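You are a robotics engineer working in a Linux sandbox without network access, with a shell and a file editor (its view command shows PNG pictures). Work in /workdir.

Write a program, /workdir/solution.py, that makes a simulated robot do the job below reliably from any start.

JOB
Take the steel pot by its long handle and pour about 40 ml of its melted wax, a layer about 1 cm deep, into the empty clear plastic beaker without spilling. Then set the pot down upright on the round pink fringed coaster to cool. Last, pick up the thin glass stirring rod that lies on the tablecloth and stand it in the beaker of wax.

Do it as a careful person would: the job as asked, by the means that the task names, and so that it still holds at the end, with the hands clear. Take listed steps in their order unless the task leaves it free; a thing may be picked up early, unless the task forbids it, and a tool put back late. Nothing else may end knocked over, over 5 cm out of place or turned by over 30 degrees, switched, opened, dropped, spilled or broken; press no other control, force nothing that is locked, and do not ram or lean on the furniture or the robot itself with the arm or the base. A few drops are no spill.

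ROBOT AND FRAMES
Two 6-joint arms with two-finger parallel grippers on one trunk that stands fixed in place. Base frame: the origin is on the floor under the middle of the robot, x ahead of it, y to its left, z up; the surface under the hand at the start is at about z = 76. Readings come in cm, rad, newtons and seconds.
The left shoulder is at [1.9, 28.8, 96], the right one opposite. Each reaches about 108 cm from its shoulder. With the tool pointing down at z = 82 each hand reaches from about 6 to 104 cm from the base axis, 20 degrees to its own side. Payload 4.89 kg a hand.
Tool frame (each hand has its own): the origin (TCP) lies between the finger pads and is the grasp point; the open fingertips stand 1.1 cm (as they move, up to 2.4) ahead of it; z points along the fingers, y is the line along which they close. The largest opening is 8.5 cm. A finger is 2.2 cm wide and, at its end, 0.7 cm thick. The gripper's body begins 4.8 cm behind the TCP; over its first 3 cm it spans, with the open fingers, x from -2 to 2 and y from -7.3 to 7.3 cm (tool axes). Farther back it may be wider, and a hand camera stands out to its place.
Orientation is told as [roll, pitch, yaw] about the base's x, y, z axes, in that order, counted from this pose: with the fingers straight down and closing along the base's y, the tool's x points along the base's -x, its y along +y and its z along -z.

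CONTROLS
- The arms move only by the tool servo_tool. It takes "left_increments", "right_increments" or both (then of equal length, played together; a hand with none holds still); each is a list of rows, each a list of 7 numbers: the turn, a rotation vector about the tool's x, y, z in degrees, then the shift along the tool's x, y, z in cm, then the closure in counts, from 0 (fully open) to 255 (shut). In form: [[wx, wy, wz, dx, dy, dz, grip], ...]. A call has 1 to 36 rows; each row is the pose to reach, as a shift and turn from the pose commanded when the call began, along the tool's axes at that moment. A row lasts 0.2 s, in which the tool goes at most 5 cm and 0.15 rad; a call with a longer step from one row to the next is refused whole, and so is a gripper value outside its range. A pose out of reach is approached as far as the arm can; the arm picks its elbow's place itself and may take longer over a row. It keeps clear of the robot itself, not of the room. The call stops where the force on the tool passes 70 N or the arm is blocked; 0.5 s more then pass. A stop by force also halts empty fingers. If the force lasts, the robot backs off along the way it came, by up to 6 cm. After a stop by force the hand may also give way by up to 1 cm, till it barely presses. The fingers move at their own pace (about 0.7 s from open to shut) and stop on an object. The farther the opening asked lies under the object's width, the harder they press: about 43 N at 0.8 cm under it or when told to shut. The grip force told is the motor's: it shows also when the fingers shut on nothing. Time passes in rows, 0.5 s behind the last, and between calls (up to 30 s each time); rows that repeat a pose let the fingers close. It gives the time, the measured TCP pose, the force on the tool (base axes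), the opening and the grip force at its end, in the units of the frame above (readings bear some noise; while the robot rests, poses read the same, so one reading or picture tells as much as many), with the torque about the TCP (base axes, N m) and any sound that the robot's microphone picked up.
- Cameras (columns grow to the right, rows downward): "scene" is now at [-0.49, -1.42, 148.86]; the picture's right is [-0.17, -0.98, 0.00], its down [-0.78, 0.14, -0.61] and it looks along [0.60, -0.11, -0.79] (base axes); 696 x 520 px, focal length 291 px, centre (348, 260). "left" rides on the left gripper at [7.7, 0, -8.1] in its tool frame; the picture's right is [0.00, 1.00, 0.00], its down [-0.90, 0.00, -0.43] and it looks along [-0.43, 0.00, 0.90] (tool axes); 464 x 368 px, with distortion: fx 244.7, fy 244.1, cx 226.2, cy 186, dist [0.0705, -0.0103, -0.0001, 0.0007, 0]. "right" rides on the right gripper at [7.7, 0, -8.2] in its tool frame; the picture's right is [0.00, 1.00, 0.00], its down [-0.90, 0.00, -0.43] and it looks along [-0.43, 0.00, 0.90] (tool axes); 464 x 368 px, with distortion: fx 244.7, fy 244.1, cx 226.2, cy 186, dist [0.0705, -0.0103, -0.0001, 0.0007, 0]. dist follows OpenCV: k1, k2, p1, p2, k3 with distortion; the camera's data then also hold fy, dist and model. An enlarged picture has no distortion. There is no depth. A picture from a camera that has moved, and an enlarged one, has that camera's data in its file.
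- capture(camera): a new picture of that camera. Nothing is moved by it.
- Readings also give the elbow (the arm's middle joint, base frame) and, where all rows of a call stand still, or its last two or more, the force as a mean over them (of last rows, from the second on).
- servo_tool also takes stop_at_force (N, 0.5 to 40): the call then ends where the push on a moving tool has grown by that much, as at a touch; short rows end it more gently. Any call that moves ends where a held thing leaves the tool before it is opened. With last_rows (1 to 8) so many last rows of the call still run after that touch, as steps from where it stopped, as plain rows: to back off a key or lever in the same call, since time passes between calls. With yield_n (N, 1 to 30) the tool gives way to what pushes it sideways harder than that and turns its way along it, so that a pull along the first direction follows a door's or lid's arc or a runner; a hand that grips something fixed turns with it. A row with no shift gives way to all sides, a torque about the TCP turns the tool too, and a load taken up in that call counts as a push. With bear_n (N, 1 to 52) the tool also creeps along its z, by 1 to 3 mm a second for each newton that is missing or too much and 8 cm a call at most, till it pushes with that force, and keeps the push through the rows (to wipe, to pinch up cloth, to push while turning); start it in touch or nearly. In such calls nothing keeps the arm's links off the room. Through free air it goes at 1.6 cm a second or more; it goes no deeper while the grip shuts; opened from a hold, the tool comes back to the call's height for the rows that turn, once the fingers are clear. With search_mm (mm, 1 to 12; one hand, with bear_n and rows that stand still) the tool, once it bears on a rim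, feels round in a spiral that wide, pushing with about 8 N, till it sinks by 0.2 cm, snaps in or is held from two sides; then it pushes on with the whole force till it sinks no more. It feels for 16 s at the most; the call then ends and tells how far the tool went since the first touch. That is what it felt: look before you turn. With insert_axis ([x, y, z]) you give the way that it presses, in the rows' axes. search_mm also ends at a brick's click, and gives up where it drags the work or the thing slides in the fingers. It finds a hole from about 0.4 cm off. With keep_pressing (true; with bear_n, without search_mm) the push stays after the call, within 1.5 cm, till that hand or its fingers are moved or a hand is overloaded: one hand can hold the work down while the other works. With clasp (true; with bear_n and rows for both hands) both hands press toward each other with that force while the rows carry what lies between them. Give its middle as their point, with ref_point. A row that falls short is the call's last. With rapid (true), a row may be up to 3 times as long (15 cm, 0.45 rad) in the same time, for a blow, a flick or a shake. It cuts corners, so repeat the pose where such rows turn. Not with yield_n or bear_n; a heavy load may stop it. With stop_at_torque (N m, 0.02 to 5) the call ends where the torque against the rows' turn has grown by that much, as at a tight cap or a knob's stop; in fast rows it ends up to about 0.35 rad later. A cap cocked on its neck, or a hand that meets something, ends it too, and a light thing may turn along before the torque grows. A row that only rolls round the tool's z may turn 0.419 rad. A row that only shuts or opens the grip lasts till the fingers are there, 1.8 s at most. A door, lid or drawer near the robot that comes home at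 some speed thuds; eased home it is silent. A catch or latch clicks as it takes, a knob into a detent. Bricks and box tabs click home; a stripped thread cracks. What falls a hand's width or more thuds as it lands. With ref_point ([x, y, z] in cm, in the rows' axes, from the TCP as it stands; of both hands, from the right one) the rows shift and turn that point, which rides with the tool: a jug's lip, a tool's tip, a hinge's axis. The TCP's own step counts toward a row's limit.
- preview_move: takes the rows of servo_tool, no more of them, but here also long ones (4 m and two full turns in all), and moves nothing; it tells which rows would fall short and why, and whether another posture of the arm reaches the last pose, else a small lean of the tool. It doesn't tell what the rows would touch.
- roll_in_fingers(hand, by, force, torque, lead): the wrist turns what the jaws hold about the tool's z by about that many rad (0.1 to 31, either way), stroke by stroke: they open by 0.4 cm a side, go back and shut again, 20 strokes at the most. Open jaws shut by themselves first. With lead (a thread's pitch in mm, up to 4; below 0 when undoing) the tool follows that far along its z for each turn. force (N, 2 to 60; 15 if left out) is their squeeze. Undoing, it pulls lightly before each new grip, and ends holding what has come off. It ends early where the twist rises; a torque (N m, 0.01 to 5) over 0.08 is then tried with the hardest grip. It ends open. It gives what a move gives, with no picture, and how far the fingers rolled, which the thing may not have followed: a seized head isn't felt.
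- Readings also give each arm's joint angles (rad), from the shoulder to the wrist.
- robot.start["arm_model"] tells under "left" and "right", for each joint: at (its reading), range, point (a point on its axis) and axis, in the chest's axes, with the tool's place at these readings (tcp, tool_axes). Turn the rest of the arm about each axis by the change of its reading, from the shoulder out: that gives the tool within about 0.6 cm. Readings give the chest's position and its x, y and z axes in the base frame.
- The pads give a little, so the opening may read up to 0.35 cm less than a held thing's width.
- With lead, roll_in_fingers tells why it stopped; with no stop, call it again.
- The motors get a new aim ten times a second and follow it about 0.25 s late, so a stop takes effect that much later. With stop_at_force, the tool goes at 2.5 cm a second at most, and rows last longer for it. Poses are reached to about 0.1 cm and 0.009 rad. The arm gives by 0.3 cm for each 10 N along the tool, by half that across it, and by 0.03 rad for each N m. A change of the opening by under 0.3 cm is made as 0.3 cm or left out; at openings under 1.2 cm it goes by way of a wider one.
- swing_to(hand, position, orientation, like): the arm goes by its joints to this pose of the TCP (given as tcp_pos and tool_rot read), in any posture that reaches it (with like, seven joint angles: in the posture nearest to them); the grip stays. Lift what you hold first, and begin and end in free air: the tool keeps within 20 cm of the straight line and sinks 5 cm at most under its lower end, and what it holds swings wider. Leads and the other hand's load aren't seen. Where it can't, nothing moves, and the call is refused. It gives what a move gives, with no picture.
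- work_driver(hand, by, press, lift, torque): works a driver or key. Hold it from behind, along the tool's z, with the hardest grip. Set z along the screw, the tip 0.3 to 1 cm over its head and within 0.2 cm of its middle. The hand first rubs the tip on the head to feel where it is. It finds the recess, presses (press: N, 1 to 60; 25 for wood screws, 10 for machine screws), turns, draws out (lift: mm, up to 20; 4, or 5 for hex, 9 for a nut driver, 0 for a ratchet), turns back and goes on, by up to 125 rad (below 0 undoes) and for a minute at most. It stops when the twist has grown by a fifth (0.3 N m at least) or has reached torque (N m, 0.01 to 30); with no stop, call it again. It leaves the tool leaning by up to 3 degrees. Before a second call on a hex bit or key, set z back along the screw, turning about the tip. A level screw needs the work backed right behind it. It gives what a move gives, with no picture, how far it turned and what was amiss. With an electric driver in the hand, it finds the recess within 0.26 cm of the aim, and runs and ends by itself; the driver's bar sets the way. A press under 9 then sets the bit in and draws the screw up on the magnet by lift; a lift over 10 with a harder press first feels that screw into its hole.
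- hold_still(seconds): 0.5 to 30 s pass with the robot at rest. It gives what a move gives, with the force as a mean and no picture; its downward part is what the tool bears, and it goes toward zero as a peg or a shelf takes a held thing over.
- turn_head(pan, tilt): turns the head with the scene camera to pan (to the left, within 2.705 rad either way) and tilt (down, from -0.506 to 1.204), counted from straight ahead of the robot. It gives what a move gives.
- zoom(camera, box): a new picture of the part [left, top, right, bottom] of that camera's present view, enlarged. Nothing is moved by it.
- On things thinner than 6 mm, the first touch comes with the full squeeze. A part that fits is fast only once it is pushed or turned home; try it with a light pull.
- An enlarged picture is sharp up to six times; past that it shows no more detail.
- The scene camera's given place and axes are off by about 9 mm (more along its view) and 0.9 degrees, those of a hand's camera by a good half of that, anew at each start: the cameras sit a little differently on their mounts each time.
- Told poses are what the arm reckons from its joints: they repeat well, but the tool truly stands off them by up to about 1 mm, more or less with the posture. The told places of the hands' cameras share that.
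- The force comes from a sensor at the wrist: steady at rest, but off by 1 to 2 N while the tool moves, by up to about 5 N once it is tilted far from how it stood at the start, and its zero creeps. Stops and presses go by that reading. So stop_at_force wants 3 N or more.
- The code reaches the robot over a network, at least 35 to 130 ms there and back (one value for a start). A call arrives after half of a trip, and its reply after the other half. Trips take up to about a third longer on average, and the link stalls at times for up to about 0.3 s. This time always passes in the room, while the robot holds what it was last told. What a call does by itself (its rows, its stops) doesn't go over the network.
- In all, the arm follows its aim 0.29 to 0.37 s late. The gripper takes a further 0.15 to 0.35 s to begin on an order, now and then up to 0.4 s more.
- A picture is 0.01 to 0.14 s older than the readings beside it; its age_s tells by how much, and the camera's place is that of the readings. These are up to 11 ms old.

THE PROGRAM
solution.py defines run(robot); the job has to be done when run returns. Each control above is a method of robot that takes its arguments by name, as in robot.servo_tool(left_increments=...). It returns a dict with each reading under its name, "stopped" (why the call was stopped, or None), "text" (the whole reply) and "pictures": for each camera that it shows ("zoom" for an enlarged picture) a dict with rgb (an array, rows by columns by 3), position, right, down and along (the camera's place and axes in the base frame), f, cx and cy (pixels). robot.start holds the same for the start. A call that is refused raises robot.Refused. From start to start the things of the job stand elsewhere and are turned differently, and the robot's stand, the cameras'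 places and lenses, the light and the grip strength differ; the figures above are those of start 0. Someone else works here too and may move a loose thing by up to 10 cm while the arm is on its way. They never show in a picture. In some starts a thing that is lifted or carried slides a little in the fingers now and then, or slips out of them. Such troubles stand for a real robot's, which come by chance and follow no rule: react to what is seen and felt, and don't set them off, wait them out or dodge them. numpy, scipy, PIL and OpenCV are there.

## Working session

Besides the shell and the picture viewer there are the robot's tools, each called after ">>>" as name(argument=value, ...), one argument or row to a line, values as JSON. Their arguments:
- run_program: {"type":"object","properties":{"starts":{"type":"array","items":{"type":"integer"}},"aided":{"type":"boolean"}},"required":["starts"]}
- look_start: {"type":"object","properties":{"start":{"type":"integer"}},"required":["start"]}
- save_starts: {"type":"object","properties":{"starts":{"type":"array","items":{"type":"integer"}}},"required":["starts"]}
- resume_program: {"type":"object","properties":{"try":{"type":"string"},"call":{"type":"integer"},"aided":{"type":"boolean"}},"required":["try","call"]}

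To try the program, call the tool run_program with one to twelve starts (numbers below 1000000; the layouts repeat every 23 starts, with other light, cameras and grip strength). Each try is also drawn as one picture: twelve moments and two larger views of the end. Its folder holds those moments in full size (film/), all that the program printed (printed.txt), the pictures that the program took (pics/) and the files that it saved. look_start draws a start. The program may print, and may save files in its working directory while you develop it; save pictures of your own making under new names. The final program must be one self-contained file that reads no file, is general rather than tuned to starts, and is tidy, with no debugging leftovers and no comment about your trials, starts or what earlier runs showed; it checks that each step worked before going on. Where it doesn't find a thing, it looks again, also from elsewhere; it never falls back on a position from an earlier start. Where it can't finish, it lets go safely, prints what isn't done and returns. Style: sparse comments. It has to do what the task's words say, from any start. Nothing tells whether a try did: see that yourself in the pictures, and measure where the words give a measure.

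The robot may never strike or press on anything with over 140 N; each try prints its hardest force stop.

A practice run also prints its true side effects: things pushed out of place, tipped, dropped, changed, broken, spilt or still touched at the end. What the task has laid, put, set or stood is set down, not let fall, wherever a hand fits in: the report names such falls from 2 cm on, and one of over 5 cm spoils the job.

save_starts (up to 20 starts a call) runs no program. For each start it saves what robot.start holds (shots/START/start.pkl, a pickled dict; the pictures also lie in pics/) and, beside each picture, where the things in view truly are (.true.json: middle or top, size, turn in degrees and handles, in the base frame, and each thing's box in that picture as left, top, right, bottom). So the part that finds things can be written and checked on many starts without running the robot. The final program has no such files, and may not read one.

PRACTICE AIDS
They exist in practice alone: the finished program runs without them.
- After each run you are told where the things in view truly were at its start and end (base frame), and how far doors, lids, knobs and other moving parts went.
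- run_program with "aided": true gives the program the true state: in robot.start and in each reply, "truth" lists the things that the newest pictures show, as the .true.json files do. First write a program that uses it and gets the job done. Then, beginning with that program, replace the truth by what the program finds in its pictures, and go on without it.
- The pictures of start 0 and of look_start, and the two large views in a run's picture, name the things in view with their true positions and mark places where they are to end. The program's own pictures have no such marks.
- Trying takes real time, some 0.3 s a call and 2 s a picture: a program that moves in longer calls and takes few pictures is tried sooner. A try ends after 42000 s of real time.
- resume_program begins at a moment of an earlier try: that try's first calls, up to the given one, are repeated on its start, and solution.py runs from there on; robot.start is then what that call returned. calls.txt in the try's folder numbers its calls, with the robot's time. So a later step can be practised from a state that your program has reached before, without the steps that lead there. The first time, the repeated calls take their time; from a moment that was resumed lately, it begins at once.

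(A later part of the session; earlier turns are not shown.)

```bash
cd /workdir; cat src/2_see.py
```

```text
# ---------------------------------------------------------------- finding things

def outline(curves):
    """Points, tangents and sideways offsets of the edges of curves, each given with its thickness."""
    parts = []
    for points, radius in curves:
        tangents = unit(np.gradient(points, axis=0))
        parts += [(points, tangents, np.full((len(points), 1), r)) for r in {radius, -radius}]
    return [np.concatenate(column) for column in zip(*parts)]


def pot_rim(radius, spout, count=72):
    ring = circle(1.0, 0, count)
    from_spout = np.degrees(np.arccos(np.abs(ring[:, 1:2])))
    return ring * (radius + spout * np.exp(-(from_spout / 11.4) ** 1.5)) + 6.1 * Z


def pot_wire(side):
    back = np.arange(7.4, 17.9, 0.5)
    return np.c_[-back, side * np.interp(back, [7, 14, 18], [1.7, 1.1, 1.25]),
                 np.interp(back, [7, 14, 18], [5.35, 5.87, 6.05])]


POT_LOOP = circle(1.12, 6.05, 16)[5:12] - 17.9 * X
POT_RINGS = outline([(circle(7.1, 6.1, 24), 0), (circle(6.1, 6.1, 24), 0)])
POT_OUTLINE = outline([(pot_rim(7.02, 0.76), 0), (pot_rim(6.07, 0.66), 0),
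                       (pot_wire(1), 0.18), (pot_wire(-1), 0.18), (POT_LOOP, 0.18)])
POT_BOWL = np.r_[pot_rim(7.05, 0.8, 48), circle(6.3, 5.5, 48), circle(5.8, 3, 48), circle(5.3, 0.8, 48),
                 circle(POT_FOOT, 0, 48)]
POT_WIRES = np.r_[pot_wire(1) + 0.4 * Y, pot_wire(-1) - 0.4 * Y, POT_LOOP - 0.4 * X]
POT_HOOK = np.array([(9.7, y, z) for y in (-1.8, 0, 1.8) for z in (4, 6)])
BEAKER_OUTLINE = outline([(np.linspace(0.6 * Z, 8.4 * Z, 16), 3.3), (circle(3.55, 9.0, 28), 0),
                          (circle(3.3, 0.15, 14), 0)])
# The rod's frame: origin at its middle, x towards the end that is gripped.
ROD_AXIS = np.linspace(-X, X, 33) * ROD_LENGTH / 2
ROD_OUTLINE = outline([(ROD_AXIS, ROD_RADIUS)])


def edge_scores(view, shape, poses, sigma):
    """For each pose and outline point: how well the picture's edge runs along it, and whether it is in view."""
    points, tangents, radii = shape
    axes = np.swapaxes(poses[..., :3, :3], -1, -2)
    points, tangents = points @ axes + poses[..., None, :3, 3], tangents @ axes
    points = points + radii * unit(np.cross(points - view.position, tangents))
    pixels = view.project(points)
    tx, ty = np.moveaxis(unit(view.project(points + 0.1 * tangents) - pixels), -1, 0)
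    a, b, free = np.moveaxis(view.at(view.edges(sigma), pixels), -1, 0)
    return a * (ty * ty - tx * tx) - 2 * b * tx * ty, free


def outline_match(views, shape, poses, grain):
    """Mean edge score of each pose over the views; `grain` is the blur at the thing, in cm."""
    poses = poses.reshape(-1, 4, 4)
    total, seen = np.zeros((2, len(poses)))
    for view in views:
        pixels = grain * view.focal[0] / norm(poses[:, :3, 3].mean(0) - view.position)
        near = np.flatnonzero((np.abs(view.project(poses[:, :3, 3]) / view.size - 0.5) < 0.8).all(1))
        for i in range(0, len(near), 2000):
            part = near[i:i + 2000]
            scores, free = edge_scores(view, shape, poses[part], max(0.8, round(2 * pixels) / 2))
            total[part] += scores.sum(1)
            seen[part] += free.sum(1)
    return total / np.maximum(seen, 0.7 * len(shape[0]))


def refine(views, shape, pose_of, steps, grains, stiffness=0.0):
    """Climbs to the pose that matches best, from coarse blur to fine. Returns it and its score."""
    def cost(v):
        return np.sum(stiffness * v * v) - outline_match(views, shape, pose_of(v * steps), grain)[0]

    x = np.zeros(len(steps))
    for grain in grains:
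        simplex = x + np.r_[[np.zeros(len(x))], np.eye(len(x)) * 2 * grain]
        x = minimize(cost, x, method="Nelder-Mead",
                     options=dict(initial_simplex=simplex, xatol=0.2 * grain, fatol=5e-4, maxfev=400)).x
    return pose_of(x * steps), -cost(x)


def best_of(views, shape, poses, grain):
    return poses[outline_match(views, shape, np.array(poses), grain).argmax()]


def likely_places(views, shape, box, z, step, count):
    points = grid(box, z, step).reshape(-1, 3)
    poses = np.tile(np.eye(4), (len(points), 1, 1))
    poses[:, :3, 3] = points
    scores = outline_match(views, shape, poses, 0.3 * step)
    for _ in range(count):
        best = scores.argmax()
        yield poses[best]
        scores[norm(points - points[best], axis=1) < 1.5] = -1


def fit_standing_pot(views, guess):
    return refine(views, POT_OUTLINE, lambda v: shift(*v[:3]) @ guess @ turn(Z, v[3]), np.array([1, 1, 0.5, 5]),
                  (0.25, 0.12, 0.06), np.array([0, 0, 0.01, 0]))


def find_pot(views, box, table):
    turns = np.array([turn(Z, yaw) for yaw in range(0, 360, 3)])
    guesses = [best_of(views, POT_OUTLINE, spot @ turns, 0.25) for height in (PLATE_HEIGHT, COASTER_HEIGHT)
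               for spot in likely_places(views, POT_RINGS, box, table + height, 0.6, 6)]
    guesses.sort(key=lambda pose: -outline_match(views, POT_OUTLINE, pose, 0.2)[0])
    best = max((fit_standing_pot(views, guess) for guess in guesses[:3]), key=lambda fit: fit[1])
    return max(best, fit_standing_pot(views, best[0] @ turn(Z, 180)), key=lambda fit: fit[1])


def fit_held_pot(views, tool, held):
    """The handle may have slid and turned between the pads; it can hardly leave their plane."""
    handle = LEVEL @ held @ POT_HANDLE
    handle = tool @ inv(LEVEL) @ frame(handle[:3, 3] * [1, 1, 0]) @ turn(Z, heading(handle[:3, 0]))

    def moved(v):
        return handle @ offset(v) @ inv(POT_HANDLE)

    slides = [moved([0, 0, yaw, x, y, 0]) for yaw in range(-14, 15, 2)
              for x in np.arange(-1.2, 1.3, 0.4) for y in (-0.6, 0, 0.6)]
    handle = best_of(views, POT_OUTLINE, slides, 0.2) @ POT_HANDLE
    return refine(views, POT_OUTLINE, moved, np.array([1.5, 2.5, 4, 1, 1, 0.3]), (0.2, 0.1, 0.06),
                  np.array([0.02, 0.01, 0, 0, 0, 0.01]))


def find_beaker(views, box, table):
    fits = [refine(views, BEAKER_OUTLINE, lambda v: shift(*v) @ spot, np.array([1, 1, 0.5]), (0.1, 0.05),
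                   np.array([0, 0, 0.05]))
            for height in (SLICE_HEIGHT, 0) for spot in likely_places(views, BEAKER_OUTLINE, box, table + height, 0.35, 4)]
    return max(fits, key=lambda fit: fit[1])


def from_above(views, points):
    """The views' blended log colours at points of a plane, and where any view sees them."""
    total, weight = 0, 1e-6
    for view in views:
        sharpness = view.focal[0] / norm(points - view.position, axis=-1)
        share = (view.sample(cv2.erode(view.free(), np.ones((3, 3))), points) > 0.99) * sharpness ** 2
        total, weight = total + share[..., None] * view.sample(view.log(), points), weight + share
    return (total / weight[..., None]).astype(np.float32), (weight > 4).astype(np.float32)


def find_coaster(views, box, table):
    """Pink dots inside a straw-coloured ring."""
    step = 0.2
    points = grid(np.array(box) + [-7, 7, -7, 7], table + COASTER_HEIGHT, step)
    colours, seen = from_above(views, points)
    red, green, blue = np.moveaxis(colours, -1, 0)
    pink, straw = (red + blue) / 2 - green, (red + green) / 2 - blue
    radii = norm(grid((-7.2, 7.3, -7.2, 7.3), 0, step), axis=-1)

    def ring(image, inner, outer):
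        kernel = ((radii >= inner) & (radii < outer)).astype(np.float32)
        return cv2.filter2D(image, -1, kernel / kernel.sum(), borderType=cv2.BORDER_CONSTANT)

    def mean(image, inner, outer):
        return ring(image * seen, inner, outer) / (ring(seen, inner, outer) + 1e-3)

    fringe = mean(straw, 4.6, 5.4)
    score = np.minimum.reduce([mean(pink, 0, 4.2) - mean(pink, 4.6, 5.4), 0.8 * (fringe - mean(straw, 3.4, 4.2)),
                               0.8 * (fringe - mean(straw, 6, 7))])
    score *= np.clip(np.minimum(ring(seen, 0, 4.2), ring(seen, 4.6, 7)) / 0.5, 0, 1) ** 2
    margin = round(7 / step)
    score, points = score[margin:-margin, margin:-margin], points[margin:-margin, margin:-margin]
    best = np.unravel_index(score.argmax(), score.shape)
    return frame(points[best]), score[best]


def find_lying_rod(views, box, table):
    """A faint dark ridge on the cloth, as long as the rod and no longer."""
    step, middle = 0.125, np.array([box[0] + box[1], box[2] + box[3], 2 * (table + ROD_RADIUS)]) / 2
    reach = np.hypot(box[1] - box[0], box[3] - box[2]) / 2 + 10
    square = grid(box_around((0, 0), reach), 0, step)
    colours, seen = from_above(views, middle + square)
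    grey = blur(colours.mean(2), 1.2)
    inside = (np.abs(square[..., :2]) < [box[1] - middle[0] + 8, box[3] - middle[1] + 8]).all(-1)
    cloth = np.percentile(grey[(seen > 0) & inside], 75) if (seen * inside).any() else 0
    usable = cv2.erode(seen * (grey > cloth - 1.0), np.ones((11, 11))) * inside
    plain = usable * (cv2.morphologyEx(grey, cv2.MORPH_GRADIENT, np.ones((5, 5))) < 0.07)
    layers = np.dstack([grey, usable, plain]).astype(np.float32)
    length, best = round(ROD_LENGTH / step), (np.eye(4), -1.0)
    for yaw in np.arange(-90, 90, 2):
        spin = cv2.getRotationMatrix2D((reach / step, reach / step), -float(yaw), 1)
        grey, usable, plain = cv2.split(cv2.blur(cv2.warpAffine(layers, spin, layers.shape[:2]), (1, 7)))
        ridge = np.clip(np.minimum(np.roll(grey, 4, 1), np.roll(grey, -4, 1)) - grey, -0.03, 0.08) * usable / 0.08
        score = 1.4 * cv2.blur(ridge, (1, length)) - 0.56 * cv2.blur(ridge, (1, round(1.4 * length)))
        score *= np.clip(cv2.blur(plain, (33, length)) / 0.45, 0, 1)
        at = np.unravel_index(score.argmax(), score.shape)
        if score[at] > best[1]:
            best = frame(middle) @ turn(Z, yaw) @ frame(square[at]), score[at]
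    pose, score = best
    for _ in range(2):
        pose = centred_on_rod(views, pose)
        pose = refine(views, ROD_OUTLINE, lambda v: pose @ shift(0, v[0], 0) @ turn(Z, v[1]), np.array([0.7, 6]),
                      (0.1, 0.05), 0.02)[0]
    return pose, score


def centred_on_rod(views, pose):
    """Slides the pose along the rod to where it covers most of the dark ridge. Printed leaves count for nothing."""
    along = np.arange(-15, 15, 0.1)
    strip = np.stack(np.broadcast_arrays(along[:, None], np.array([-0.6, -0.2, 0, 0.2, 0.6]), 0.0), -1)
    colours, seen = from_above(views, place(pose, strip))
    grey, green = colours.mean(2), colours @ [-0.5, 1, -0.5]
    ridge = grey[:, [0, 4]].mean(1) - grey[:, 1:4].mean(1)
    bare = seen.min(1) * (cv2.blur(green, (1, 5)).max(1) < np.percentile(green, 30) + 0.035)
    cover = np.convolve(np.clip(ridge / 0.04 - 1, -1, 1) * bare, np.ones(round(ROD_LENGTH / 0.1)), "same")
    cover[np.abs(along) > 7] = -np.inf
    return pose @ shift(along[cover > cover.max() - 2].mean(), 0, 0)


def fit_held_rod(views, tool, held):
    """The rod may have swung about the fingertips."""
    def moved(v):
        return tool @ shift(0, v[2], FINGERTIP + v[1]) @ turn(Y, v[0]) @ shift(0, 0, -FINGERTIP) @ held

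    swings = [moved([angle, z, 0]) for angle in np.arange(-36, 36.1, 0.75) for z in (-0.4, -0.2, 0, 0.2, 0.4)]
    held = inv(tool) @ best_of(views, ROD_OUTLINE, swings, 0.08)
    return refine(views, ROD_OUTLINE, moved, np.array([5, 1, 1]), (0.08, 0.05), 0.05)


def find_standing_rod(views, beaker):
    """The rod leans from the beaker's floor over its rim, to any side."""
    def leaning(v):
        return beaker @ turn(Z, v[0]) @ shift(-2.9, v[2], BEAKER_FLOOR + ROD_RADIUS) @ turn(Y, v[1] - 90) @ shift(8, 0, 0)

    options = np.array([(side, lean, aside) for side in range(0, 360, 3) for lean in (31, 33, 35) for aside in (-0.5, 0, 0.5)])
    start = options[outline_match(views, ROD_OUTLINE, np.array([leaning(v) for v in options]), 0.1).argmax()]
    return refine(views, ROD_OUTLINE, lambda v: leaning(start + v), np.array([10, 5, 1]), (0.1, 0.05), 0.02)


def wax_depth(empty, view, beaker):
    """The wax's depth: from where its yellow begins on the near wall to where it ends on the far wall."""
    def yellow(v):
        red, green, blue = np.moveaxis(blur(v.log(), 1.5), -1, 0)
        return green - blue
    gain = yellow(view) - yellow(empty)
    heights = np.arange(-1.0, 4.5, 0.02)
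    towards = heading(view.position - beaker)

    def wall(angles):
        feet = np.array([place(turn(Z, towards + a), BEAKER_INNER * X) for a in angles])
        return view.sample(gain, beaker + feet[:, None] + (BEAKER_FLOOR + heights[:, None]) * Z)

    near, far = wall(np.linspace(-35, 35, 15)), wall(np.linspace(130, 230, 25))
    clear = np.median(far[:, heights > 3.5])
    full = np.median(far[:, (heights > -0.8) & (heights < -0.2)]) - clear
    if full < 0.06:
        return 0.0
    floor = heights[np.cumsum(near - clear - full / 2, 1)[:, heights < 1].argmin(1)]
    top = heights[np.cumsum(far - clear - full / 2, 1).argmax(1)]
    return float(np.clip(np.median(top) - np.median(floor), 0, None))
```

```bash
cd /workdir; cat src/3_rig.py; cat dev/wrap.py
```

```text
# ---------------------------------------------------------------- the robot

class Rig:
    """The robot's controls, in poses and views."""

    def __init__(self, robot):
        self.robot, self.state = robot, robot.start
        self.grip = {"left": OPEN, "right": OPEN}
        self.fix = {camera: np.zeros(6) for camera in ("left", "right", "scene")}
        self.wide = {camera: self.view(robot.start, camera) for camera in self.fix}
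        self.mount = {hand: inv(self.tool(hand)) @ self.wide[hand].told for hand in self.grip}

    def tool(self, hand):
        axes = Rotation.from_euler("xyz", self.state[hand + "_tool_rot"]).as_matrix()
        return frame(self.state[hand + "_tcp_pos"], axes) @ DOWN

    def width(self, hand):
        return self.state[hand + "_grip_width"]

    def view(self, reply, camera):
        hidden = [place(self.tool(hand), block) for hand in self.grip for block in hand_blocks(self.width(hand))]
        pictures = reply["pictures"]
        return View(pictures["zoom" if "zoom" in pictures else camera], camera, self.fix[camera], hidden)

    def look(self, camera):
        return self.view(self.robot.capture(camera=camera), camera)

    def zoom(self, camera, point, radius):
        """An enlarged picture that takes in a ball about the point."""
        wide = self.wide[camera]
        if camera != "scene":
            wide.told = self.tool(camera) @ self.mount[camera]
        wide.correct(self.fix[camera])
        pixels = wide.project(point + radius * np.r_[np.eye(3), -np.eye(3)])
        half = np.clip((np.ptp(pixels, axis=0) / wide.size).max(), 1 / 6, 1) * wide.size / 2
        middle = np.clip((pixels.min(0) + pixels.max(0)) / 2, half, wide.size - half)
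        box = [int(round(v)) for v in np.r_[middle - half, middle + half]]
        return self.view(self.robot.zoom(camera=camera, box=box), camera)

    def rows(self, hand, poses, base=None):
        back = inv(self.tool(hand) if base is None else base)
        return [np.r_[rotation_of(step), step[:3, 3], self.grip[hand]].tolist() for step in back @ np.array(poses)]

    def follow(self, hand, poses, base=None, **options):
        """Goes through the poses, one a row. Returns whether it came to the last."""
        for i in range(0, len(poses), 36):
            rows = self.rows(hand, poses[i:i + 36], poses[i - 1] if i else base)
            self.state = self.robot.servo_tool(**{hand + "_increments": rows}, **options)
            if self.state["stopped"]:
                return False
        miss = inv(poses[-1]) @ self.tool(hand)
        return norm(miss[:3, 3]) < 1.0 and norm(rotation_of(miss)) < 3

    def line(self, start, end, step):
        """Poses from start to end that ease in and out and lie at most `step` apart."""
        way, spin = end[:3, 3] - start[:3, 3], rotation_of(end @ inv(start))
        count = int(np.ceil(1.3 * max(norm(way) / step, norm(spin) / min(7, 2.5 * step), 0.1)))
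        t = np.arange(1, count + 1) / count
        return [frame(start[:3, 3] + s * way, offset(np.r_[s * spin, 0, 0, 0])[:3, :3] @ start[:3, :3])
                for s in t - 0.28 * np.sin(2 * np.pi * t) / (2 * np.pi)]

    def try_move(self, hand, pose, step=4.0, **options):
        return self.follow(hand, self.line(self.tool(hand), pose, step), **options)

    def move(self, hand, pose, step=4.0):
        if not (self.try_move(hand, pose, step) or not self.state["stopped"] and self.try_move(hand, pose, step)):
            raise Unfinished(f"the {hand} arm did not get where it had to go ({self.state['stopped']})")

    def travel(self, hand, pose, height, exact=True):
        """Moves by way of a safe height."""
        now = self.tool(hand)
        if norm(now - pose) < 0.5:
            return
        stops = [at_height(now, height)] if now[2, 3] < height - 1 else []
        stops += [at_height(pose, height)] if pose[2, 3] < height - 1 else []
        for stop in stops + [pose]:
            if exact:
                self.move(hand, stop)
            else:
                self.try_move(hand, stop)

    def reaches(self, hand, poses):
        reply = self.robot.preview_move(**{hand + "_increments": self.rows(hand, poses)})
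        return "fall short" not in reply["text"]

    def set_grip(self, hand, counts):
        self.grip[hand] = counts
        self.state = self.robot.servo_tool(**{hand + "_increments": [[0, 0, 0, 0, 0, 0, counts]]})

    def grip_along(self, hand, pose, width):
        """Opens or shuts the fingers little by little on the way to the pose."""
        now, start = self.tool(hand), self.grip[hand]
        self.grip[hand] = closure(width)
        way, spin = pose[:3, 3] - now[:3, 3], rotation_of(inv(now) @ pose)
        shares = np.linspace(0.1, 1, 10)
        rows = self.rows(hand, [frame(share * way) @ now @ offset(np.r_[share * spin, 0, 0, 0]) for share in shares])
        for row, share in zip(rows, shares):
            row[6] = round(start + share * (self.grip[hand] - start))
        self.state = self.robot.servo_tool(**{hand + "_increments": rows + rows[-1:] * 3})

    def turn_head(self, pan, tilt):
        self.state = self.robot.turn_head(pan=pan, tilt=tilt)
        self.wide["scene"] = self.look("scene")

    def rest(self, seconds):
        self.state = self.robot.hold_still(seconds=seconds)

    def aimed(self, hand, target, distance, yaw, slant):
        """The tool pose whose camera looks at the target, `slant` from straight down."""
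        tool = turn(Z, yaw) @ turn(Y, np.degrees(np.arccos(self.mount[hand][2, 2])) - slant) @ DOWN
        return frame(target - place(tool @ self.mount[hand], distance * Z)) @ tool

    def turn_wrist(self, pose, over):
        """Swings the right arm to the pose if its wrist has to change posture. `over` suits a level tool."""
        like = np.array(self.state["right_joint angles"])
        if (like[5] < 0) != over:
            like[4:] = np.array([like[1] + like[3], 0, 0]) + np.radians([-90, -90, -90] if over else [0, 90, 0])
            angles = Rotation.from_matrix((pose @ DOWN)[:3, :3]).as_euler("xyz")
            self.state = self.robot.swing_to(hand="right", position=pose[:3, 3].tolist(), orientation=angles.tolist(),
                                             like=like.tolist())




# ======== dev wrapper
import pickle, time, traceback
SKIP_POUR=@SKIP@; OVERRIDE=@OVER@
LOG=[]; FINDS=[]; TAG=['start']; TRUTH={}; JOB=[None]; WAS=set()
NAMES={'pot':'melting pot','beaker':'plastic beaker','coaster':'fringed coaster','rod':'glass stirring rod'}
def P(*a): print(f"[{JOB[0].rig.state['time_s']:.0f}]" if JOB[0] else '',*a)
_view=Rig.view
def view(self, reply, camera):
    v=_view(self,reply,camera)
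    pic=reply['pictures']['zoom' if 'zoom' in reply['pictures'] else camera]
    tr={t['name']:t for t in reply.get('truth',[]) if t['name'] in NAMES.values()}
    for n,t in tr.items():
        o=TRUTH.get(n); j=JOB[0]
        if o and norm(np.array(o['centre'])-t['centre'])>0.25 and not(j and (j.carried and NAMES[j.carried]==n or n in WAS)): P('  MOVED',n,o['centre'],'->',t['centre'],o['yaw'],t['yaw'],t['tilt'],'at',TAG[0],'tcp',self.tool('right')[:3,3].round(0))
    TRUTH.update(tr); WAS.difference_update(tr); WAS.update([NAMES[JOB[0].carried]] if JOB[0] and JOB[0].carried else []); v.index=len(LOG)
    pic=dict(pic); pic['rgb']=cv2.imencode('.png',pic['rgb'])[1]
    LOG.append(dict(tag=TAG[0],camera=camera,pic=pic,hidden=v.hidden,truth=dict(TRUTH),fresh=list(tr),t=self.state['time_s'],tools={h:self.tool(h) for h in ('left','right')},width={h:self.width(h) for h in ('left','right')}))
    return v
Rig.view=view
def true(name):
    t=TRUTH.get(NAMES[name])
    if t is None: return None
    if name=='pot': return frame([*t['centre'][:2],t['foot_top_z'][0]])@turn(Z,t['yaw']+90)@shift(5,0,0)
    if name=='beaker': return frame([*t['centre'][:2],t['foot_top_z'][0]])
    if name=='coaster': return frame([*t['centre'][:2],76.4])
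    return frame([*t['centre'][:2],76.25])@turn(Z,t['yaw']+90)
def r1(x,k=1): return np.round(x,k).tolist()
def wrap_finder(name):
    f,least=FINDERS[name]
    def g(views,box,table):
        t0=time.process_time(); pose,score=f(views,box,table); T=true(name); msg=''
        FINDS.append(dict(kind=name,views=[v.index for v in views],hidden=[v.hidden for v in views],box=box,true=T,pose=pose,score=score,tag=TAG[0]))
        if T is not None:
            e=pose[:3,3]-T[:3,3]; a=heading((inv(T)@pose)[:3,0]); a=(a+90)%180-90 if name=='rod' else a
            bad=norm(e)>(2 if box==WORK_AREA else 1) or abs(a)>5 or score<=least
            hiddenc=name=='coaster' and JOB[0].carried is None and gap(JOB[0].point('pot'),T[:3,3])<3
            msg=f'err {r1(e)} {a:.1f}'+(' (under pot)' if hiddenc else ' BAD' if bad else '')
        P(' find',name,f'{score:.3f}',msg or r1(pose[:3,3]),f'{time.process_time()-t0:.1f}s' if time.process_time()-t0>5 else '')
        if OVERRIDE and T is not None and bad and not hiddenc: return T,1.0
        return pose,score
    FINDERS[name]=(g,least)
for n in list(FINDERS): wrap_finder(n)
def wrap_fit(fn,name):
    f=globals()[fn]
    def g(views,*a):
        guess=a[0]@a[1] if len(a)>1 else a[0]
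        pose,score=f(views,*a); j=JOB[0]; t=TRUTH.get(NAMES[name]); msg=''
        FINDS.append(dict(kind=fn,views=[v.index for v in views],args=a,pose=pose,score=score,true=t,tag=TAG[0]))
        c=place(pose,np.array([-5,0,3.25])) if name=='pot' else pose[:3,3]
        if t: msg=f"err {r1(c-t['centre'])} tilt {tilt_of(pose) if name=='pot' else np.degrees(np.arccos(pose[2,0])):.1f}/{t['tilt']}"
        if fn=='fit_held_pot':
            d=inv(POT_HANDLE)@handle_grasp(58)@inv(j.rig.tool('right'))@pose@POT_HANDLE; msg+=f' slide {r1(rotation_of(d))} {r1(d[:3,3],2)}'
        if fn=='fit_held_rod':
            d=inv(guess@shift(5,0,0))@pose@shift(5,0,0); msg+=f' change {r1(rotation_of(d))} {r1(d[:3,3],2)}'
        P(' ',fn,f'{score:.2f}',msg,'w',j.rig.width('right'))
        return pose,score
    globals()[fn]=g
wrap_fit('fit_held_pot','pot'); wrap_fit('fit_held_rod','rod'); wrap_fit('find_standing_rod','rod')
_wd=wax_depth
def wax_depth(empty,view,beaker):
    d=_wd(empty,view,beaker); j=JOB[0]; FINDS.append(dict(kind='depth',views=[empty.index,view.index],beaker=beaker,depth=d,tag=TAG[0])); P(f"  depth {d:.2f} at {tilt_of(j.at['pot']):.1f}"); return d
_cal=calibrate
def calibrate(*a):
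    r=_cal(*a); P('cal',r and ({k:r1(v,2) for k,v in r[0].items()},round(r[1],2)))
    if r: LOG.append(dict(tag='fix',fix=r[0],table=r[1]))
    return r
def wrap_method(n):
    f=getattr(Job,n)
    def g(self,*a,**k):
        JOB[0]=self; old=TAG[0]; TAG[0]=n; P(n)
        try:
            r=f(self,*a,**k)
            if r is not None and n!='rod_grasp': P(n,'->',r)
            return r
        finally: TAG[0]=old
    setattr(Job,n,g)
if SKIP_POUR:
    def pour(self):
        self.bring_pot_to_beaker(); self.track(); self.tilt_pot(0,20,2); self.track(); self.shifted('beaker'); self.tilt_pot(20,0,3)
        self.carry(at_height(self.at["pot"], self.carrying_height()), 1.2); return 1.2
    Job.pour=pour
for n in ('get_ready','make_room','take_pot','pour','standing_place','release_pot','set_pot_on_coaster','pot_on_coaster','take_rod','put_rod_in_beaker','rod_in_beaker'):
    if hasattr(Job,n): wrap_method(n)
_follow=Rig.follow
def follow(self,hand,poses,base=None,**o):
    ok=_follow(self,hand,poses,base,**o)
    if not ok: P('  !',hand,self.state['stopped'],'miss',r1(self.tool(hand)[:3,3]-poses[-1][:3,3],2),r1(norm(rotation_of(inv(poses[-1])@self.tool(hand)))),'at',r1(self.tool(hand)[:3,3],2),'F',self.state[hand+'_wrist_force'])
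    return ok
Rig.follow=follow
_sg=Rig.set_grip
def set_grip(self,hand,c):
    _sg(self,hand,c); P('  grip',c,'w',self.width(hand),'tcp',r1(self.tool(hand)[:3,3],2),'F',self.state[hand+'_wrist_force'])
Rig.set_grip=set_grip
_run=run
def run(robot):
    t0=time.time()
    try: _run(robot)
    finally:
        P('wall',round(time.time()-t0),'cpu',round(time.process_time()),{k:(v['centre'],v['yaw'],v['tilt']) for k,v in TRUTH.items()})
        pickle.dump(LOG,open('log.pkl','wb')); pickle.dump(FINDS,open('finds.pkl','wb'))
```

```bash
cd /workdir; cat src/4_job.py
```

```text
# ---------------------------------------------------------------- the job

PARKED = {"left": shift(48, 42, 115) @ DOWN, "right": shift(48, -52, 112) @ DOWN}
FINDERS = {"pot": (find_pot, 0.48), "beaker": (find_beaker, 0.42), "coaster": (find_coaster, 0.045),
           "rod": (find_lying_rod, 0.5)}
HAND_AXIS = np.linspace(2 * Z, -30 * Z, 17)
HANDLE_OPENING = 4.5


def handle_grasp(angle):
    """One finger above the handle and one below; gripped by its edges, the flat handle would roll over."""
    towards_tail = 0.08 * max(0, 45 - angle)
    return POT_HANDLE @ shift(-towards_tail, 0, 0) @ turn(Z, angle) @ LEVEL @ shift(0, 0, -0.2)


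def handle_poses(pot, held, lean):
    """The tool holding a standing pot, and around its handle with open fingers.

    Near the table a level hand doesn't fit, so the hand leans and the pot rocks onto the far edge of its foot.
    """
    upright = pot @ inv(held)
    edge = frame(pot[:3, 3]) @ turn(Z, heading(upright[:3, 2])) @ shift(POT_FOOT, 0, 0)
    holding = edge @ turn(Y, lean) @ inv(edge) @ upright
    return holding, frame(upright[:3, 3] + min(lean / 10, 1.0) * Z, holding[:3, :3])


def rod_grasp(rod, pot, beaker):
    """The end and the lean that leave the hand room. Returns the room, the rod's pose and the grasp on it."""
    obstacles = np.r_[place(pot, np.r_[POT_BOWL[:96], POT_WIRES, POT_HOOK]),
                      place(beaker, circle(BEAKER_OUTER, BEAKER_HEIGHT, 16))]
    flank = np.linspace([0, 2.1, 2.4], [0, 6.5, -5.5], 7)
    hand = np.concatenate([flank * [1, side, 1] + x * X for side in (1, -1) for x in (-2, 0, 2)]
                          + [circle(2.4, -6.5, 6) + 8 * X])
    options = []
    for end in (rod, rod @ turn(Z, 180)):
        for reach, lean in ((6.0, 0), (7.0, 0), (7.0, 12), (7.0, 24)):
            grasp = shift(reach, 0, -ROD_RADIUS) @ turn(Y, lean) @ DOWN @ shift(1.1, 0, -FINGERTIP)
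            way = np.concatenate([place(raised(end @ grasp, up), hand) for up in (0, 1.5, 3)])
            room = norm(way[:, None] - obstacles, axis=-1).min()
            twist = abs(heading(place(turn(Z, -20), end[:3, 0])))
            if twist < 166:
                options.append((min(room, 2.5) - twist / 300 - lean / 40 - reach / 10, room, end, grasp))
    return max(options, key=lambda option: option[0])[1:]


def drawn_back(tool, by):
    return frame(-by * unit(tool[:3, 2] * [1, 1, 0])) @ tool


class Job:
    def __init__(self, robot):
        self.rig, self.table = Rig(robot), 76.0
        self.at = {}
        self.carried = self.held = self.home = None

    def point(self, name):
        return self.at[name][:3, 3]

    # ------------------------------------------------------------ looking

    def survey(self):
        return [self.rig.zoom("scene", np.array([x, y, self.table]), radius)
                for x, y, radius in ((47, -25, 20), (47, 10, 20), (80, -18, 24), (80, 18, 24))]

    def get_ready(self):
        """Lines up the three cameras on the tablecloth's pattern, then finds the things."""
        rig = self.rig
        views = [rig.wide["left"], rig.wide["right"]]
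        for hand in ("right", "left"):
            rig.move(hand, PARKED[hand])
        rig.turn_head(-0.05, 0.85)
        scene = self.survey()
        for spot in ([58, -14, self.table], [62, -22, self.table]):
            for hand, aims in (("right", ((40, 15, 30), (25, -25, 0), (30, 70, 45))), ("left", ((40, -30, 35), (26, -70, 15)))):
                for aim in aims:
                    rig.move(hand, rig.aimed(hand, np.array(spot), *aim))
                    views.append(rig.look(hand))
                rig.move(hand, PARKED[hand])
            result = calibrate(views + scene, (30, 88, -46, 16), self.table)
            if result:
                break
        else:
            raise Unfinished("the cameras could not be lined up")
        rig.fix, self.table = result
        for name in FINDERS:
            self.search(name, scene)

    def find(self, name, views, box):
        """Looks for the thing in the box, and notes its pose if it is there."""
        if name != "pot" and "pot" in self.at:
            views = [view.without([place(self.at["pot"], part) for part in (POT_BOWL, POT_WIRES)]) for view in views]
        finder, least = FINDERS[name]
        pose, score = finder(views, box, self.table)
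        if score > least:
            self.at[name] = pose
        return score > least

    def search(self, name, scene):
        """Looks over the whole table; with the left hand's camera too, if the head's doesn't show the thing."""
        if self.find(name, scene, WORK_AREA):
            return
        for spot in ((78, 10), (55, 5), (70, -8), (50, -12)):
            self.watch(np.array([*spot, self.table]), distance=50)
            scene = self.survey()
            if self.find(name, scene + [self.rig.look("left")], WORK_AREA):
                return
        raise Unfinished(f"the {name} was not found")

    def watch(self, point, distance=42, slant=40, swing=0):
        """Points the left hand's camera at the point, from the left."""
        rig = self.rig
        pose = rig.aimed("left", point, distance, heading(point - [40, 75, 0]) + swing, slant)
        rig.travel("left", pose, self.table + 26, exact=False)

    def near(self, name, camera):
        middle = self.point(name) + (3 * Z if name in ("pot", "beaker") else 0)
        views = [self.rig.zoom(one, middle, 17) for one in ("scene", camera)]
        return self.find(name, views, box_around(middle, 11.5))

    def shifted(self, name, camera="left"):
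        """Finds the thing anew and tells how far it has moved since it was last seen."""
        marks = {"pot": POT_WIRES, "rod": ROD_AXIS[[0, -1]]}.get(name, np.zeros((1, 3)))
        before = place(self.at[name], marks)
        if not self.near(name, camera):
            self.make_room()
            if not self.near(name, camera):
                self.search(name, self.survey())
            return np.inf
        now = place(self.at[name], marks)
        return min(norm((order - before)[:, :2], axis=1).max() for order in (now, now[::-1]))

    def make_room(self):
        """Takes the right hand up and out of the cameras' way."""
        tool = self.rig.tool("right")
        if self.carried is None and tool[2, 2] > -0.5:
            tool = drawn_back(tool, 6)
            self.rig.move("right", tool, 1.5)
        self.rig.move("right", shift(0, -6, 0) @ at_height(tool, max(tool[2, 3], self.table + 24)), 2)
        if self.carried:
            self.at[self.carried] = self.rig.tool("right") @ self.held

    # ------------------------------------------------------------ the pot

    def track(self, views=None):
        """Measures how the carried thing sits in the fingers. Returns how far it has slid."""
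        rig, name = self.rig, self.carried
        guess = rig.tool("right") @ self.held
        if rig.width("right") < 0.2:
            self.carried = None
            raise Slipped(f"the {name} slipped out of the fingers")
        middle, radius = (place(guess, np.array([-4, 0, 4])), 14) if name == "pot" else (guess[:3, 3], 10)
        views = views or [rig.zoom(camera, middle, radius) for camera in ("scene", "left")]
        pose, score = (fit_held_pot if name == "pot" else fit_held_rod)(views, rig.tool("right"), self.held)
        self.at[name] = pose if score > 0.36 else guess
        self.held = inv(rig.tool("right")) @ self.at[name]
        return score > 0.36

    def carry(self, poses, step=None, **options):
        """Moves the carried thing to a pose, or through a list of them."""
        rig = self.rig
        tools = np.array(poses) @ inv(self.held)
        arrived = rig.try_move("right", tools, step, **options) if step else rig.follow("right", tools, **options)
        self.at[self.carried] = rig.tool("right") @ self.held
        if rig.width("right") < 0.2:
            name, self.carried = self.carried, None
            raise Slipped(f"the {name} slipped out of the fingers")
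        if not arrived and not options and norm(rig.tool("right")[:3, 3] - tools.reshape(-1, 4, 4)[-1, :3, 3]) > 1:
            raise Unfinished(f"the right arm did not get where it had to go ({rig.state['stopped']})")
        return arrived

    def carrying_height(self):
        return self.table + SLICE_HEIGHT + BEAKER_HEIGHT + 3

    def take_pot(self):
        rig = self.rig
        for _ in range(5):
            self.watch(place(self.at["pot"], np.array([-7, 0, 6])))
            self.shifted("pot")
            angle = max((58, 46, 35, 25), key=lambda angle: min(
                10.5, gap(place(self.at["pot"] @ handle_grasp(angle), HAND_AXIS), self.point("beaker"))))
            held = inv(handle_grasp(angle))
            lean = 10 if self.point("pot")[2] < self.table + 3 else 0
            holding, around = handle_poses(self.at["pot"], held, lean)
            before = drawn_back(around, 8)
            rig.grip["right"] = closure(HANDLE_OPENING)
            rig.turn_wrist(at_height(drawn_back(before, 8), self.table + 27), over=True)
            rig.travel("right", before, self.table + 20)
            if self.shifted("pot") > 1.0:
                self.make_room()
                continue
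            holding, around = handle_poses(self.at["pot"], held, lean)
            rig.move("right", drawn_back(around, 5), 1.5)
            if not rig.try_move("right", around, 1.0, stop_at_force=6) or self.shifted("pot") > 0.6:
                self.make_room()
                continue
            rig.grip_along("right", holding, 0)
            if 0.25 < rig.width("right") < 0.9:
                self.carried, self.held, self.home = "pot", held, self.at["pot"]
                self.carry(raised(holding @ held, 2), 0.6)
                if self.track():
                    self.carry(at_height(self.home, self.carrying_height()), 1.2)
                    return
                self.carry(holding @ held, 0.6, stop_at_force=6)
                self.carried = None
            rig.grip_along("right", around, HANDLE_OPENING)
            self.make_room()
        raise Unfinished("the pot's handle could not be gripped")

    def pouring(self, tilt):
        """The pot's pose at this tilt, its lip over the beaker and as low as it clears the rim."""
        beaker, facing = self.point("beaker"), turn(Z, -10)
        pose = facing @ turn(X, -tilt)
        pose = frame(beaker + place(facing, -0.6 * Y) - place(pose, POT_LIP)) @ pose
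        bowl = place(pose, POT_BOWL)
        aside = np.maximum(norm((bowl - beaker)[:, :2], axis=1) - BEAKER_OUTER, 0)
        lowest = np.where(aside < 1.4, beaker[2] + BEAKER_HEIGHT + np.sqrt(np.maximum(1.4 ** 2 - aside ** 2, 0)),
                          self.table + 6)
        return raised(pose, (lowest - bowl[:, 2]).max())

    def tilt_pot(self, start, end, step):
        count = int(np.ceil(abs(end - start) / step))
        self.carry([self.pouring(tilt) for tilt in np.linspace(start, end, count + 1)[1:]])

    def watch_beaker(self):
        self.watch(self.point("beaker") + 8 * Z, distance=28, slant=70, swing=10)

    def bring_pot_to_beaker(self):
        for _ in range(5):
            self.carry(at_height(self.pouring(0), self.carrying_height()), 1.5)
            self.watch(self.point("beaker") + 6 * Z)
            self.track()
            if self.shifted("beaker") > 2:
                continue
            self.watch_beaker()
            if self.shifted("beaker") < 2:
                self.carry(self.pouring(0), 0.8)
                return
            self.watch(self.point("beaker") + 6 * Z)
        raise Unfinished("the beaker did not stay in one place")

    def pour(self):
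        """Tilts a little at a time and reads the level after each step."""
        rig = self.rig
        self.bring_pot_to_beaker()
        self.track()
        self.tilt_pot(0, 24, 2)
        self.track()
        self.shifted("beaker")
        beaker = self.point("beaker")
        empty = rig.zoom("left", beaker + 2 * Z, 5)
        tilt, depth = 24, 0.0
        while depth < WAX_DEPTH - 0.08 and tilt < 85:
            step = 3.0 if depth == 0 else np.clip(3.5 * (WAX_DEPTH - depth), 0.5, 1.5)
            self.tilt_pot(tilt, tilt + step, step / 3.01)
            tilt += step
            self.track()
            depth = wax_depth(empty, rig.zoom("left", beaker + 2 * Z, 5), beaker)
        self.tilt_pot(tilt, tilt - 12, 3)
        rig.rest(2)
        depth = wax_depth(empty, rig.zoom("left", beaker + 2 * Z, 5), beaker)
        self.tilt_pot(tilt - 12, 0, 3)
        self.carry(at_height(self.at["pot"], self.carrying_height()), 1.2)
        return depth

    def on_coaster(self, yaw):
        """The pot's place: it rocks back a little when let go, and it leaves room for a rod close by."""
        way, distance = self.away_from_rod(self.point("coaster"))
        return frame(self.point("coaster") + 0.7 * way * (distance < 13)) @ turn(Z, yaw) @ shift(0.5, 0, 0)

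    def standing_place(self):
        """A heading of the pot and a lean of the hand that the arm reaches, clear of the other things."""
        def merit(yaw):
            pot = self.on_coaster(yaw)
            parts = np.r_[place(pot, np.r_[POT_WIRES, POT_HOOK]), place(pot @ inv(self.held), HAND_AXIS)]
            room = min(gap(parts, self.point("beaker")) - BEAKER_OUTER, gap(parts, self.home[:3, 3]) - 7, 5)
            for_rod = min(rod_grasp(self.at["rod"], pot, self.at["beaker"])[0], 2.5)
            return 3 * room + 3 * for_rod - abs(yaw + 10) / 15

        merits = {yaw: merit(yaw) for yaw in range(-70, 51, 10)}
        options = [(yaw, lean) for yaw in merits for lean in (10, 16, 22)]
        for yaw, lean in sorted(options, key=lambda option: option[1] / 3 - merits[option[0]]):
            holding, around = handle_poses(self.on_coaster(yaw), self.held, lean)
            path = [at_height(holding, self.table + 19), holding, around, drawn_back(around, 5.5)]
            if self.rig.reaches("right", path + [at_height(path[-1], self.table + 24)]):
                return yaw, lean
        raise Unfinished("the coaster is out of reach")

    def release_pot(self, pot, lean):
        rig = self.rig
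        holding, around = handle_poses(pot, self.held, lean)
        self.carry(raised(holding @ self.held, 0.8), 0.8)
        self.carry(raised(holding @ self.held, -0.1), 0.25, stop_at_force=5)
        rig.grip_along("right", around, HANDLE_OPENING)
        self.carried, self.at["pot"] = None, pot
        rig.move("right", drawn_back(around, 5.5), 1.2)
        rig.move("right", at_height(rig.tool("right"), self.table + 24), 3)

    def set_pot_on_coaster(self):
        for _ in range(6):
            if not self.carried:
                self.take_pot()
            self.carry(at_height(self.at["pot"], self.carrying_height()), 1.5)
            self.watch(self.point("coaster") + 4 * Z, distance=46, slant=46)
            self.shifted("coaster")
            yaw, lean = self.standing_place()
            for height in (self.carrying_height() - self.table, 4):
                holding = handle_poses(self.on_coaster(yaw), self.held, lean)[0]
                self.carry(raised(holding @ self.held, height), 1.5)
                self.track()
                if self.shifted("coaster") > 1.5:
                    break
            else:
                self.release_pot(self.on_coaster(yaw), lean)
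                if self.pot_on_coaster():
                    return
        raise Unfinished("the pot does not stand on the coaster")

    def pot_on_coaster(self):
        """The pot hides a coaster that it stands on, so one that is seen has been moved away."""
        self.shifted("pot")
        self.near("coaster", "left")
        return gap(self.point("pot"), self.point("coaster")) < 2.0 and self.point("pot")[2] < self.table + 1.2

    # ------------------------------------------------------------ the rod

    def away_from_rod(self, point):
        """The level direction from the rod to the point, and their distance."""
        ways = (point - place(self.at["rod"], ROD_AXIS)) * [1, 1, 0]
        way = ways[norm(ways, axis=1).argmin()]
        return unit(way), norm(way)

    def take_rod(self):
        rig = self.rig
        for _ in range(6):
            rig.grip["right"] = OPEN
            rig.travel("right", frame(self.point("rod") + [4, 0, 22]) @ turn(Z, 20) @ DOWN, self.table + 22)
            self.shifted("rod", "right")
            _, rod, grasp = rod_grasp(self.at["rod"], self.at["pot"], self.at["beaker"])
            rig.grip["right"] = closure(2.2)
            for height in (14, 6):
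                rig.move("right", raised(rod @ grasp, height), 3)
                if self.shifted("rod", "right") > 1.5:
                    break
                rod = max((self.at["rod"], self.at["rod"] @ turn(Z, 180)), key=lambda end: end[:3, 0] @ rod[:3, 0])
            else:
                rig.move("right", raised(rod @ grasp, 3), 1.5)
                if rig.try_move("right", raised(rod @ grasp, 0.6), 1.0, stop_at_force=6):
                    rig.try_move("right", raised(rod @ grasp, -0.7), 0.1, stop_at_force=3)
                    rig.move("right", raised(rig.tool("right"), 0.1), 0.5)
                    rig.set_grip("right", SHUT)
                if 0.2 < rig.width("right") < 0.8:
                    self.carried, self.held, self.home = "rod", inv(rig.tool("right")) @ rod, rod
                    self.at["rod"] = rod
                    way, distance = self.away_from_rod(self.point("pot"))
                    self.carry(raised(rod, 2), 1)
                    self.carry(frame(-way * np.clip(12 - distance, 0, 5)) @ raised(rod, 3), 1.5)
                    return
                rig.set_grip("right", closure(2.2))
        raise Unfinished("the rod could not be gripped")

    def leaning(self, across, lean, height):
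        """The rod's pose with its tip this far across the beaker and above its floor."""
        return self.at["beaker"] @ turn(Z, 40) @ shift(across, 0, BEAKER_FLOOR + ROD_RADIUS + height) \
            @ turn(Y, lean - 90) @ shift(ROD_LENGTH / 2, 0, 0)

    def put_rod_in_beaker(self):
        rig = self.rig
        self.carry(at_height(self.at["rod"], self.table + 12), 2.5)
        self.watch_beaker()
        self.shifted("beaker")
        above = BEAKER_HEIGHT + 2
        hanging = self.leaning(0, 22, above)
        self.carry(frame(self.point("beaker") + [-14, -12, 14]) @ turn(Z, 40), 3)
        self.carry(frame([-8, -7, 0]) @ hanging, 3)
        for _ in range(5):
            self.carry(self.leaning(0, 22, above), 2)
            before = self.held
            seen = self.track()
            if self.shifted("beaker") > 2:
                self.watch_beaker()
            elif seen and norm((before - self.held)[:3, 3]) < 0.5:
                break
        else:
            raise Unfinished("the rod could not be lined up with the beaker")
        self.carry(self.leaning(0, 22, above), 1)
        self.carry(self.leaning(-0.9, 22, 5), 1, stop_at_force=5)
        self.track()
        self.carry(self.leaning(-1.9, 25, 1.5), 0.8, stop_at_force=4)
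        self.carry(self.leaning(-2.1, 27, 0.25), 0.2, stop_at_force=3)
        rig.set_grip("right", closure(3))
        self.carried = None
        rig.move("right", rig.tool("right") @ shift(0, 0, -8), 1.5)

    def rod_in_beaker(self):
        self.shifted("beaker")
        views = [self.rig.zoom(camera, self.point("beaker") + 7 * Z, 10) for camera in ("scene", "left")]
        return find_standing_rod(views, self.at["beaker"])[1] > 0.4

    def stand_rod(self):
        self.rig.move("right", frame([44, -30, self.table + 32], self.rig.tool("right")[:3, :3]))
        self.rig.turn_wrist(frame([52, -30, self.table + 32]) @ DOWN, over=False)
        for _ in range(4):
            try:
                self.take_rod()
                self.put_rod_in_beaker()
            except Slipped as slip:
                print(slip)
            self.rig.travel("right", PARKED["right"], self.table + 26)
            self.watch_beaker()
            if self.rod_in_beaker():
                return
            self.search("rod", self.survey())
        raise Unfinished("the rod does not stand in the beaker")


def run(robot):
    job = Job(robot)
    job.get_ready()
    job.take_pot()
    print(job.pour())
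    job.set_pot_on_coaster()
    job.rig.travel("left", PARKED["left"], job.table + 26)
    job.stand_rod()
    job.rig.travel("left", PARKED["left"], job.table + 26)
```

```bash
cd /workdir; ls runs; cat runs/013_start11/printed.txt; ls runs/013_start11 runs/013_start11/pics | head -120; grep -h MOVED runs/013_*/printed.txt
```

```text
003_start0
004_start0
005_start0
006_start0
007_start0
008_start3
009_start1
010_start1
011_start1
012_start0
012_start2
013_start1
013_start11
013_start19
013_start22
013_start3
013_start5
[0] get_ready
[33] cal ({'left': [0.56, 0.58, 0.25, 0.03, -0.07, 0.49], 'right': [-0.19, 0.37, 0.15, -0.4, 0.37, -0.57], 'scene': [-0.1, -0.81, -1.08, -0.44, -0.26, 0.25]}, np.float64(76.03))
[33]  find pot 0.838 err [0.2, 0.1, -0.1] 0.3 
[33]  find beaker 0.599 err [1.4, -0.2, -1.1] 0.0 
[33]  find coaster 0.099 err [-0.1, 0.0, 0.0] 0.0 
[33]  find rod 0.698 err [-0.0, -0.0, 0.0] 0.1 
[33] take_pot
[52]  find pot 0.823 err [-0.1, 0.0, 0.1] -0.0 
[60]  find pot 0.806 err [-0.1, 0.0, 0.1] -0.1 
[65]  find pot 0.834 err [-0.1, 0.0, 0.1] 0.3 
[77]   fit_held_pot 0.54 err [-0.8, -0.0, 0.5] tilt 3.9/7 slide [0.5, 4.4, -3.3] [-0.79, 0.22, 0.03] w 0.68
[79] pour
[87]   fit_held_pot 0.63 err [-0.0, -0.1, 0.0] tilt 3.4/4 slide [2.2, 7.1, -0.8] [0.01, -0.1, 0.03] w 0.71
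[87]  find beaker 0.666 err [0.0, -0.0, 0.0] 0.0 
[92]  find beaker 0.644 err [-0.0, 0.0, 0.1] 0.0 
[94]   fit_held_pot 0.56 err [-0.0, -0.2, 0.0] tilt 1.4/1 slide [3.3, 5.9, 2.3] [-0.04, -0.63, -0.18] w 0.71
[98]   fit_held_pot 0.20 err [-1.1, -0.2, 1.3] tilt 23.2/21 slide [0.4, 0.7, 12.0] [-1.11, -0.58, 0.0] w 0.68
[98]  find beaker 0.548 err [0.0, 0.0, 0.1] 0.0 
[102] pour -> 1.2
1.2
[102] set_pot_on_coaster
[108]  find coaster 0.096 err [-0.0, 0.1, 0.0] 0.0 
[108] standing_place
[108] standing_place -> (0, 10)
[116]   fit_held_pot 0.71 err [0.0, -0.2, 0.0] tilt 13.1/12 slide [0.7, 7.8, 12.0] [0.19, 0.19, -0.15] w 0.68
[116]  find coaster 0.094 err [0.1, 0.0, 0.0] 0.0 
[119]   fit_held_pot 0.69 err [-0.0, -0.1, -0.0] tilt 10.1/9 slide [0.8, 7.8, 12.7] [0.27, 0.21, -0.14] w 0.68
[119]  find coaster 0.073 err [-0.2, -0.1, 0.0] 0.0 
[119] release_pot
[128]   ! right None miss [1.94, 1.91, 0.02] 0.2 at [23.22, -0.59, 83.32] F [-1.9, 2.9, -2.0]
[129]   ! right None miss [1.83, 1.81, 0.03] 0.2 at [23.11, -0.69, 83.33] F [-2.1, 2.4, -2.3]
[129] wall 371 cpu 23 {'melting pot': ([33.8, 2.5, 85.0], -89.0, 9), 'plastic beaker': ([76.8, -0.5, 81.6], -132.0, 0), 'fringed coaster': ([37.7, 1.8, 76.2], -6.0, 0), 'glass stirring rod': ([43.0, -18.0, 76.2], -90.0, 90)}
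Traceback (most recent call last):
  File "solution.py", line 1152, in run
    try: _run(robot)
         ~~~~^^^^^^^
  File "solution.py", line 1050, in run
    job.set_pot_on_coaster()
    ~~~~~~~~~~~~~~~~~~~~~~^^
  File "solution.py", line 1127, in g
    r=f(self,*a,**k)
  File "solution.py", line 942, in set_pot_on_coaster
    self.release_pot(self.on_coaster(yaw), lean)
    ~~~~~~~~~~~~~~~~^^^^^^^^^^^^^^^^^^^^^^^^^^^^
  File "solution.py", line 1127, in g
    r=f(self,*a,**k)
  File "solution.py", line 924, in release_pot
    rig.move("right", drawn_back(around, 5.5), 1.2)
    ~~~~~~~~^^^^^^^^^^^^^^^^^^^^^^^^^^^^^^^^^^^^^^^
  File "solution.py", line 574, in move
    raise Unfinished(f"the {hand} arm did not get where it had to go ({self.state['stopped']})")
<run_path>.Unfinished: the right arm did not get where it had to go (None)
runs/013_start11:
calls.txt
film
film.png
finds.pkl
log.pkl
pics
printed.txt
solution.py

runs/013_start11/pics:
000_left.json
000_left.png
000_right.json
000_right.png
000_scene.json
000_scene.png
005_scene.json
005_scene.png
006_zoom.json
006_zoom.png
007_zoom.json
007_zoom.png
008_zoom.json
008_zoom.png
009_zoom.json
009_zoom.png
011_right.json
011_right.png
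014_right.json
014_right.png
016_right.json
016_right.png
020_left.json
020_left.png
023_left.json
023_left.png
027_zoom.json
027_zoom.png
028_zoom.json
028_zoom.png
033_zoom.json
033_zoom.png
034_zoom.json
034_zoom.png
038_zoom.json
038_zoom.png
039_zoom.json
039_zoom.png
043_zoom.json
043_zoom.png
044_zoom.json
044_zoom.png
049_zoom.json
049_zoom.png
050_zoom.json
050_zoom.png
051_zoom.json
051_zoom.png
052_zoom.json
052_zoom.png
056_zoom.json
056_zoom.png
057_zoom.json
057_zoom.png
059_zoom.json
059_zoom.png
060_zoom.json
060_zoom.png
063_zoom.json
063_zoom.png
064_zoom.json
064_zoom.png
065_zoom.json
065_zoom.png
066_zoom.json
066_zoom.png
073_zoom.json
073_zoom.png
074_zoom.json
074_zoom.png
080_zoom.json
080_zoom.png
081_zoom.json
081_zoom.png
082_zoom.json
082_zoom.png
083_zoom.json
083_zoom.png
085_zoom.json
085_zoom.png
086_zoom.json
086_zoom.png
087_zoom.json
087_zoom.png
088_zoom.json
088_zoom.png
```

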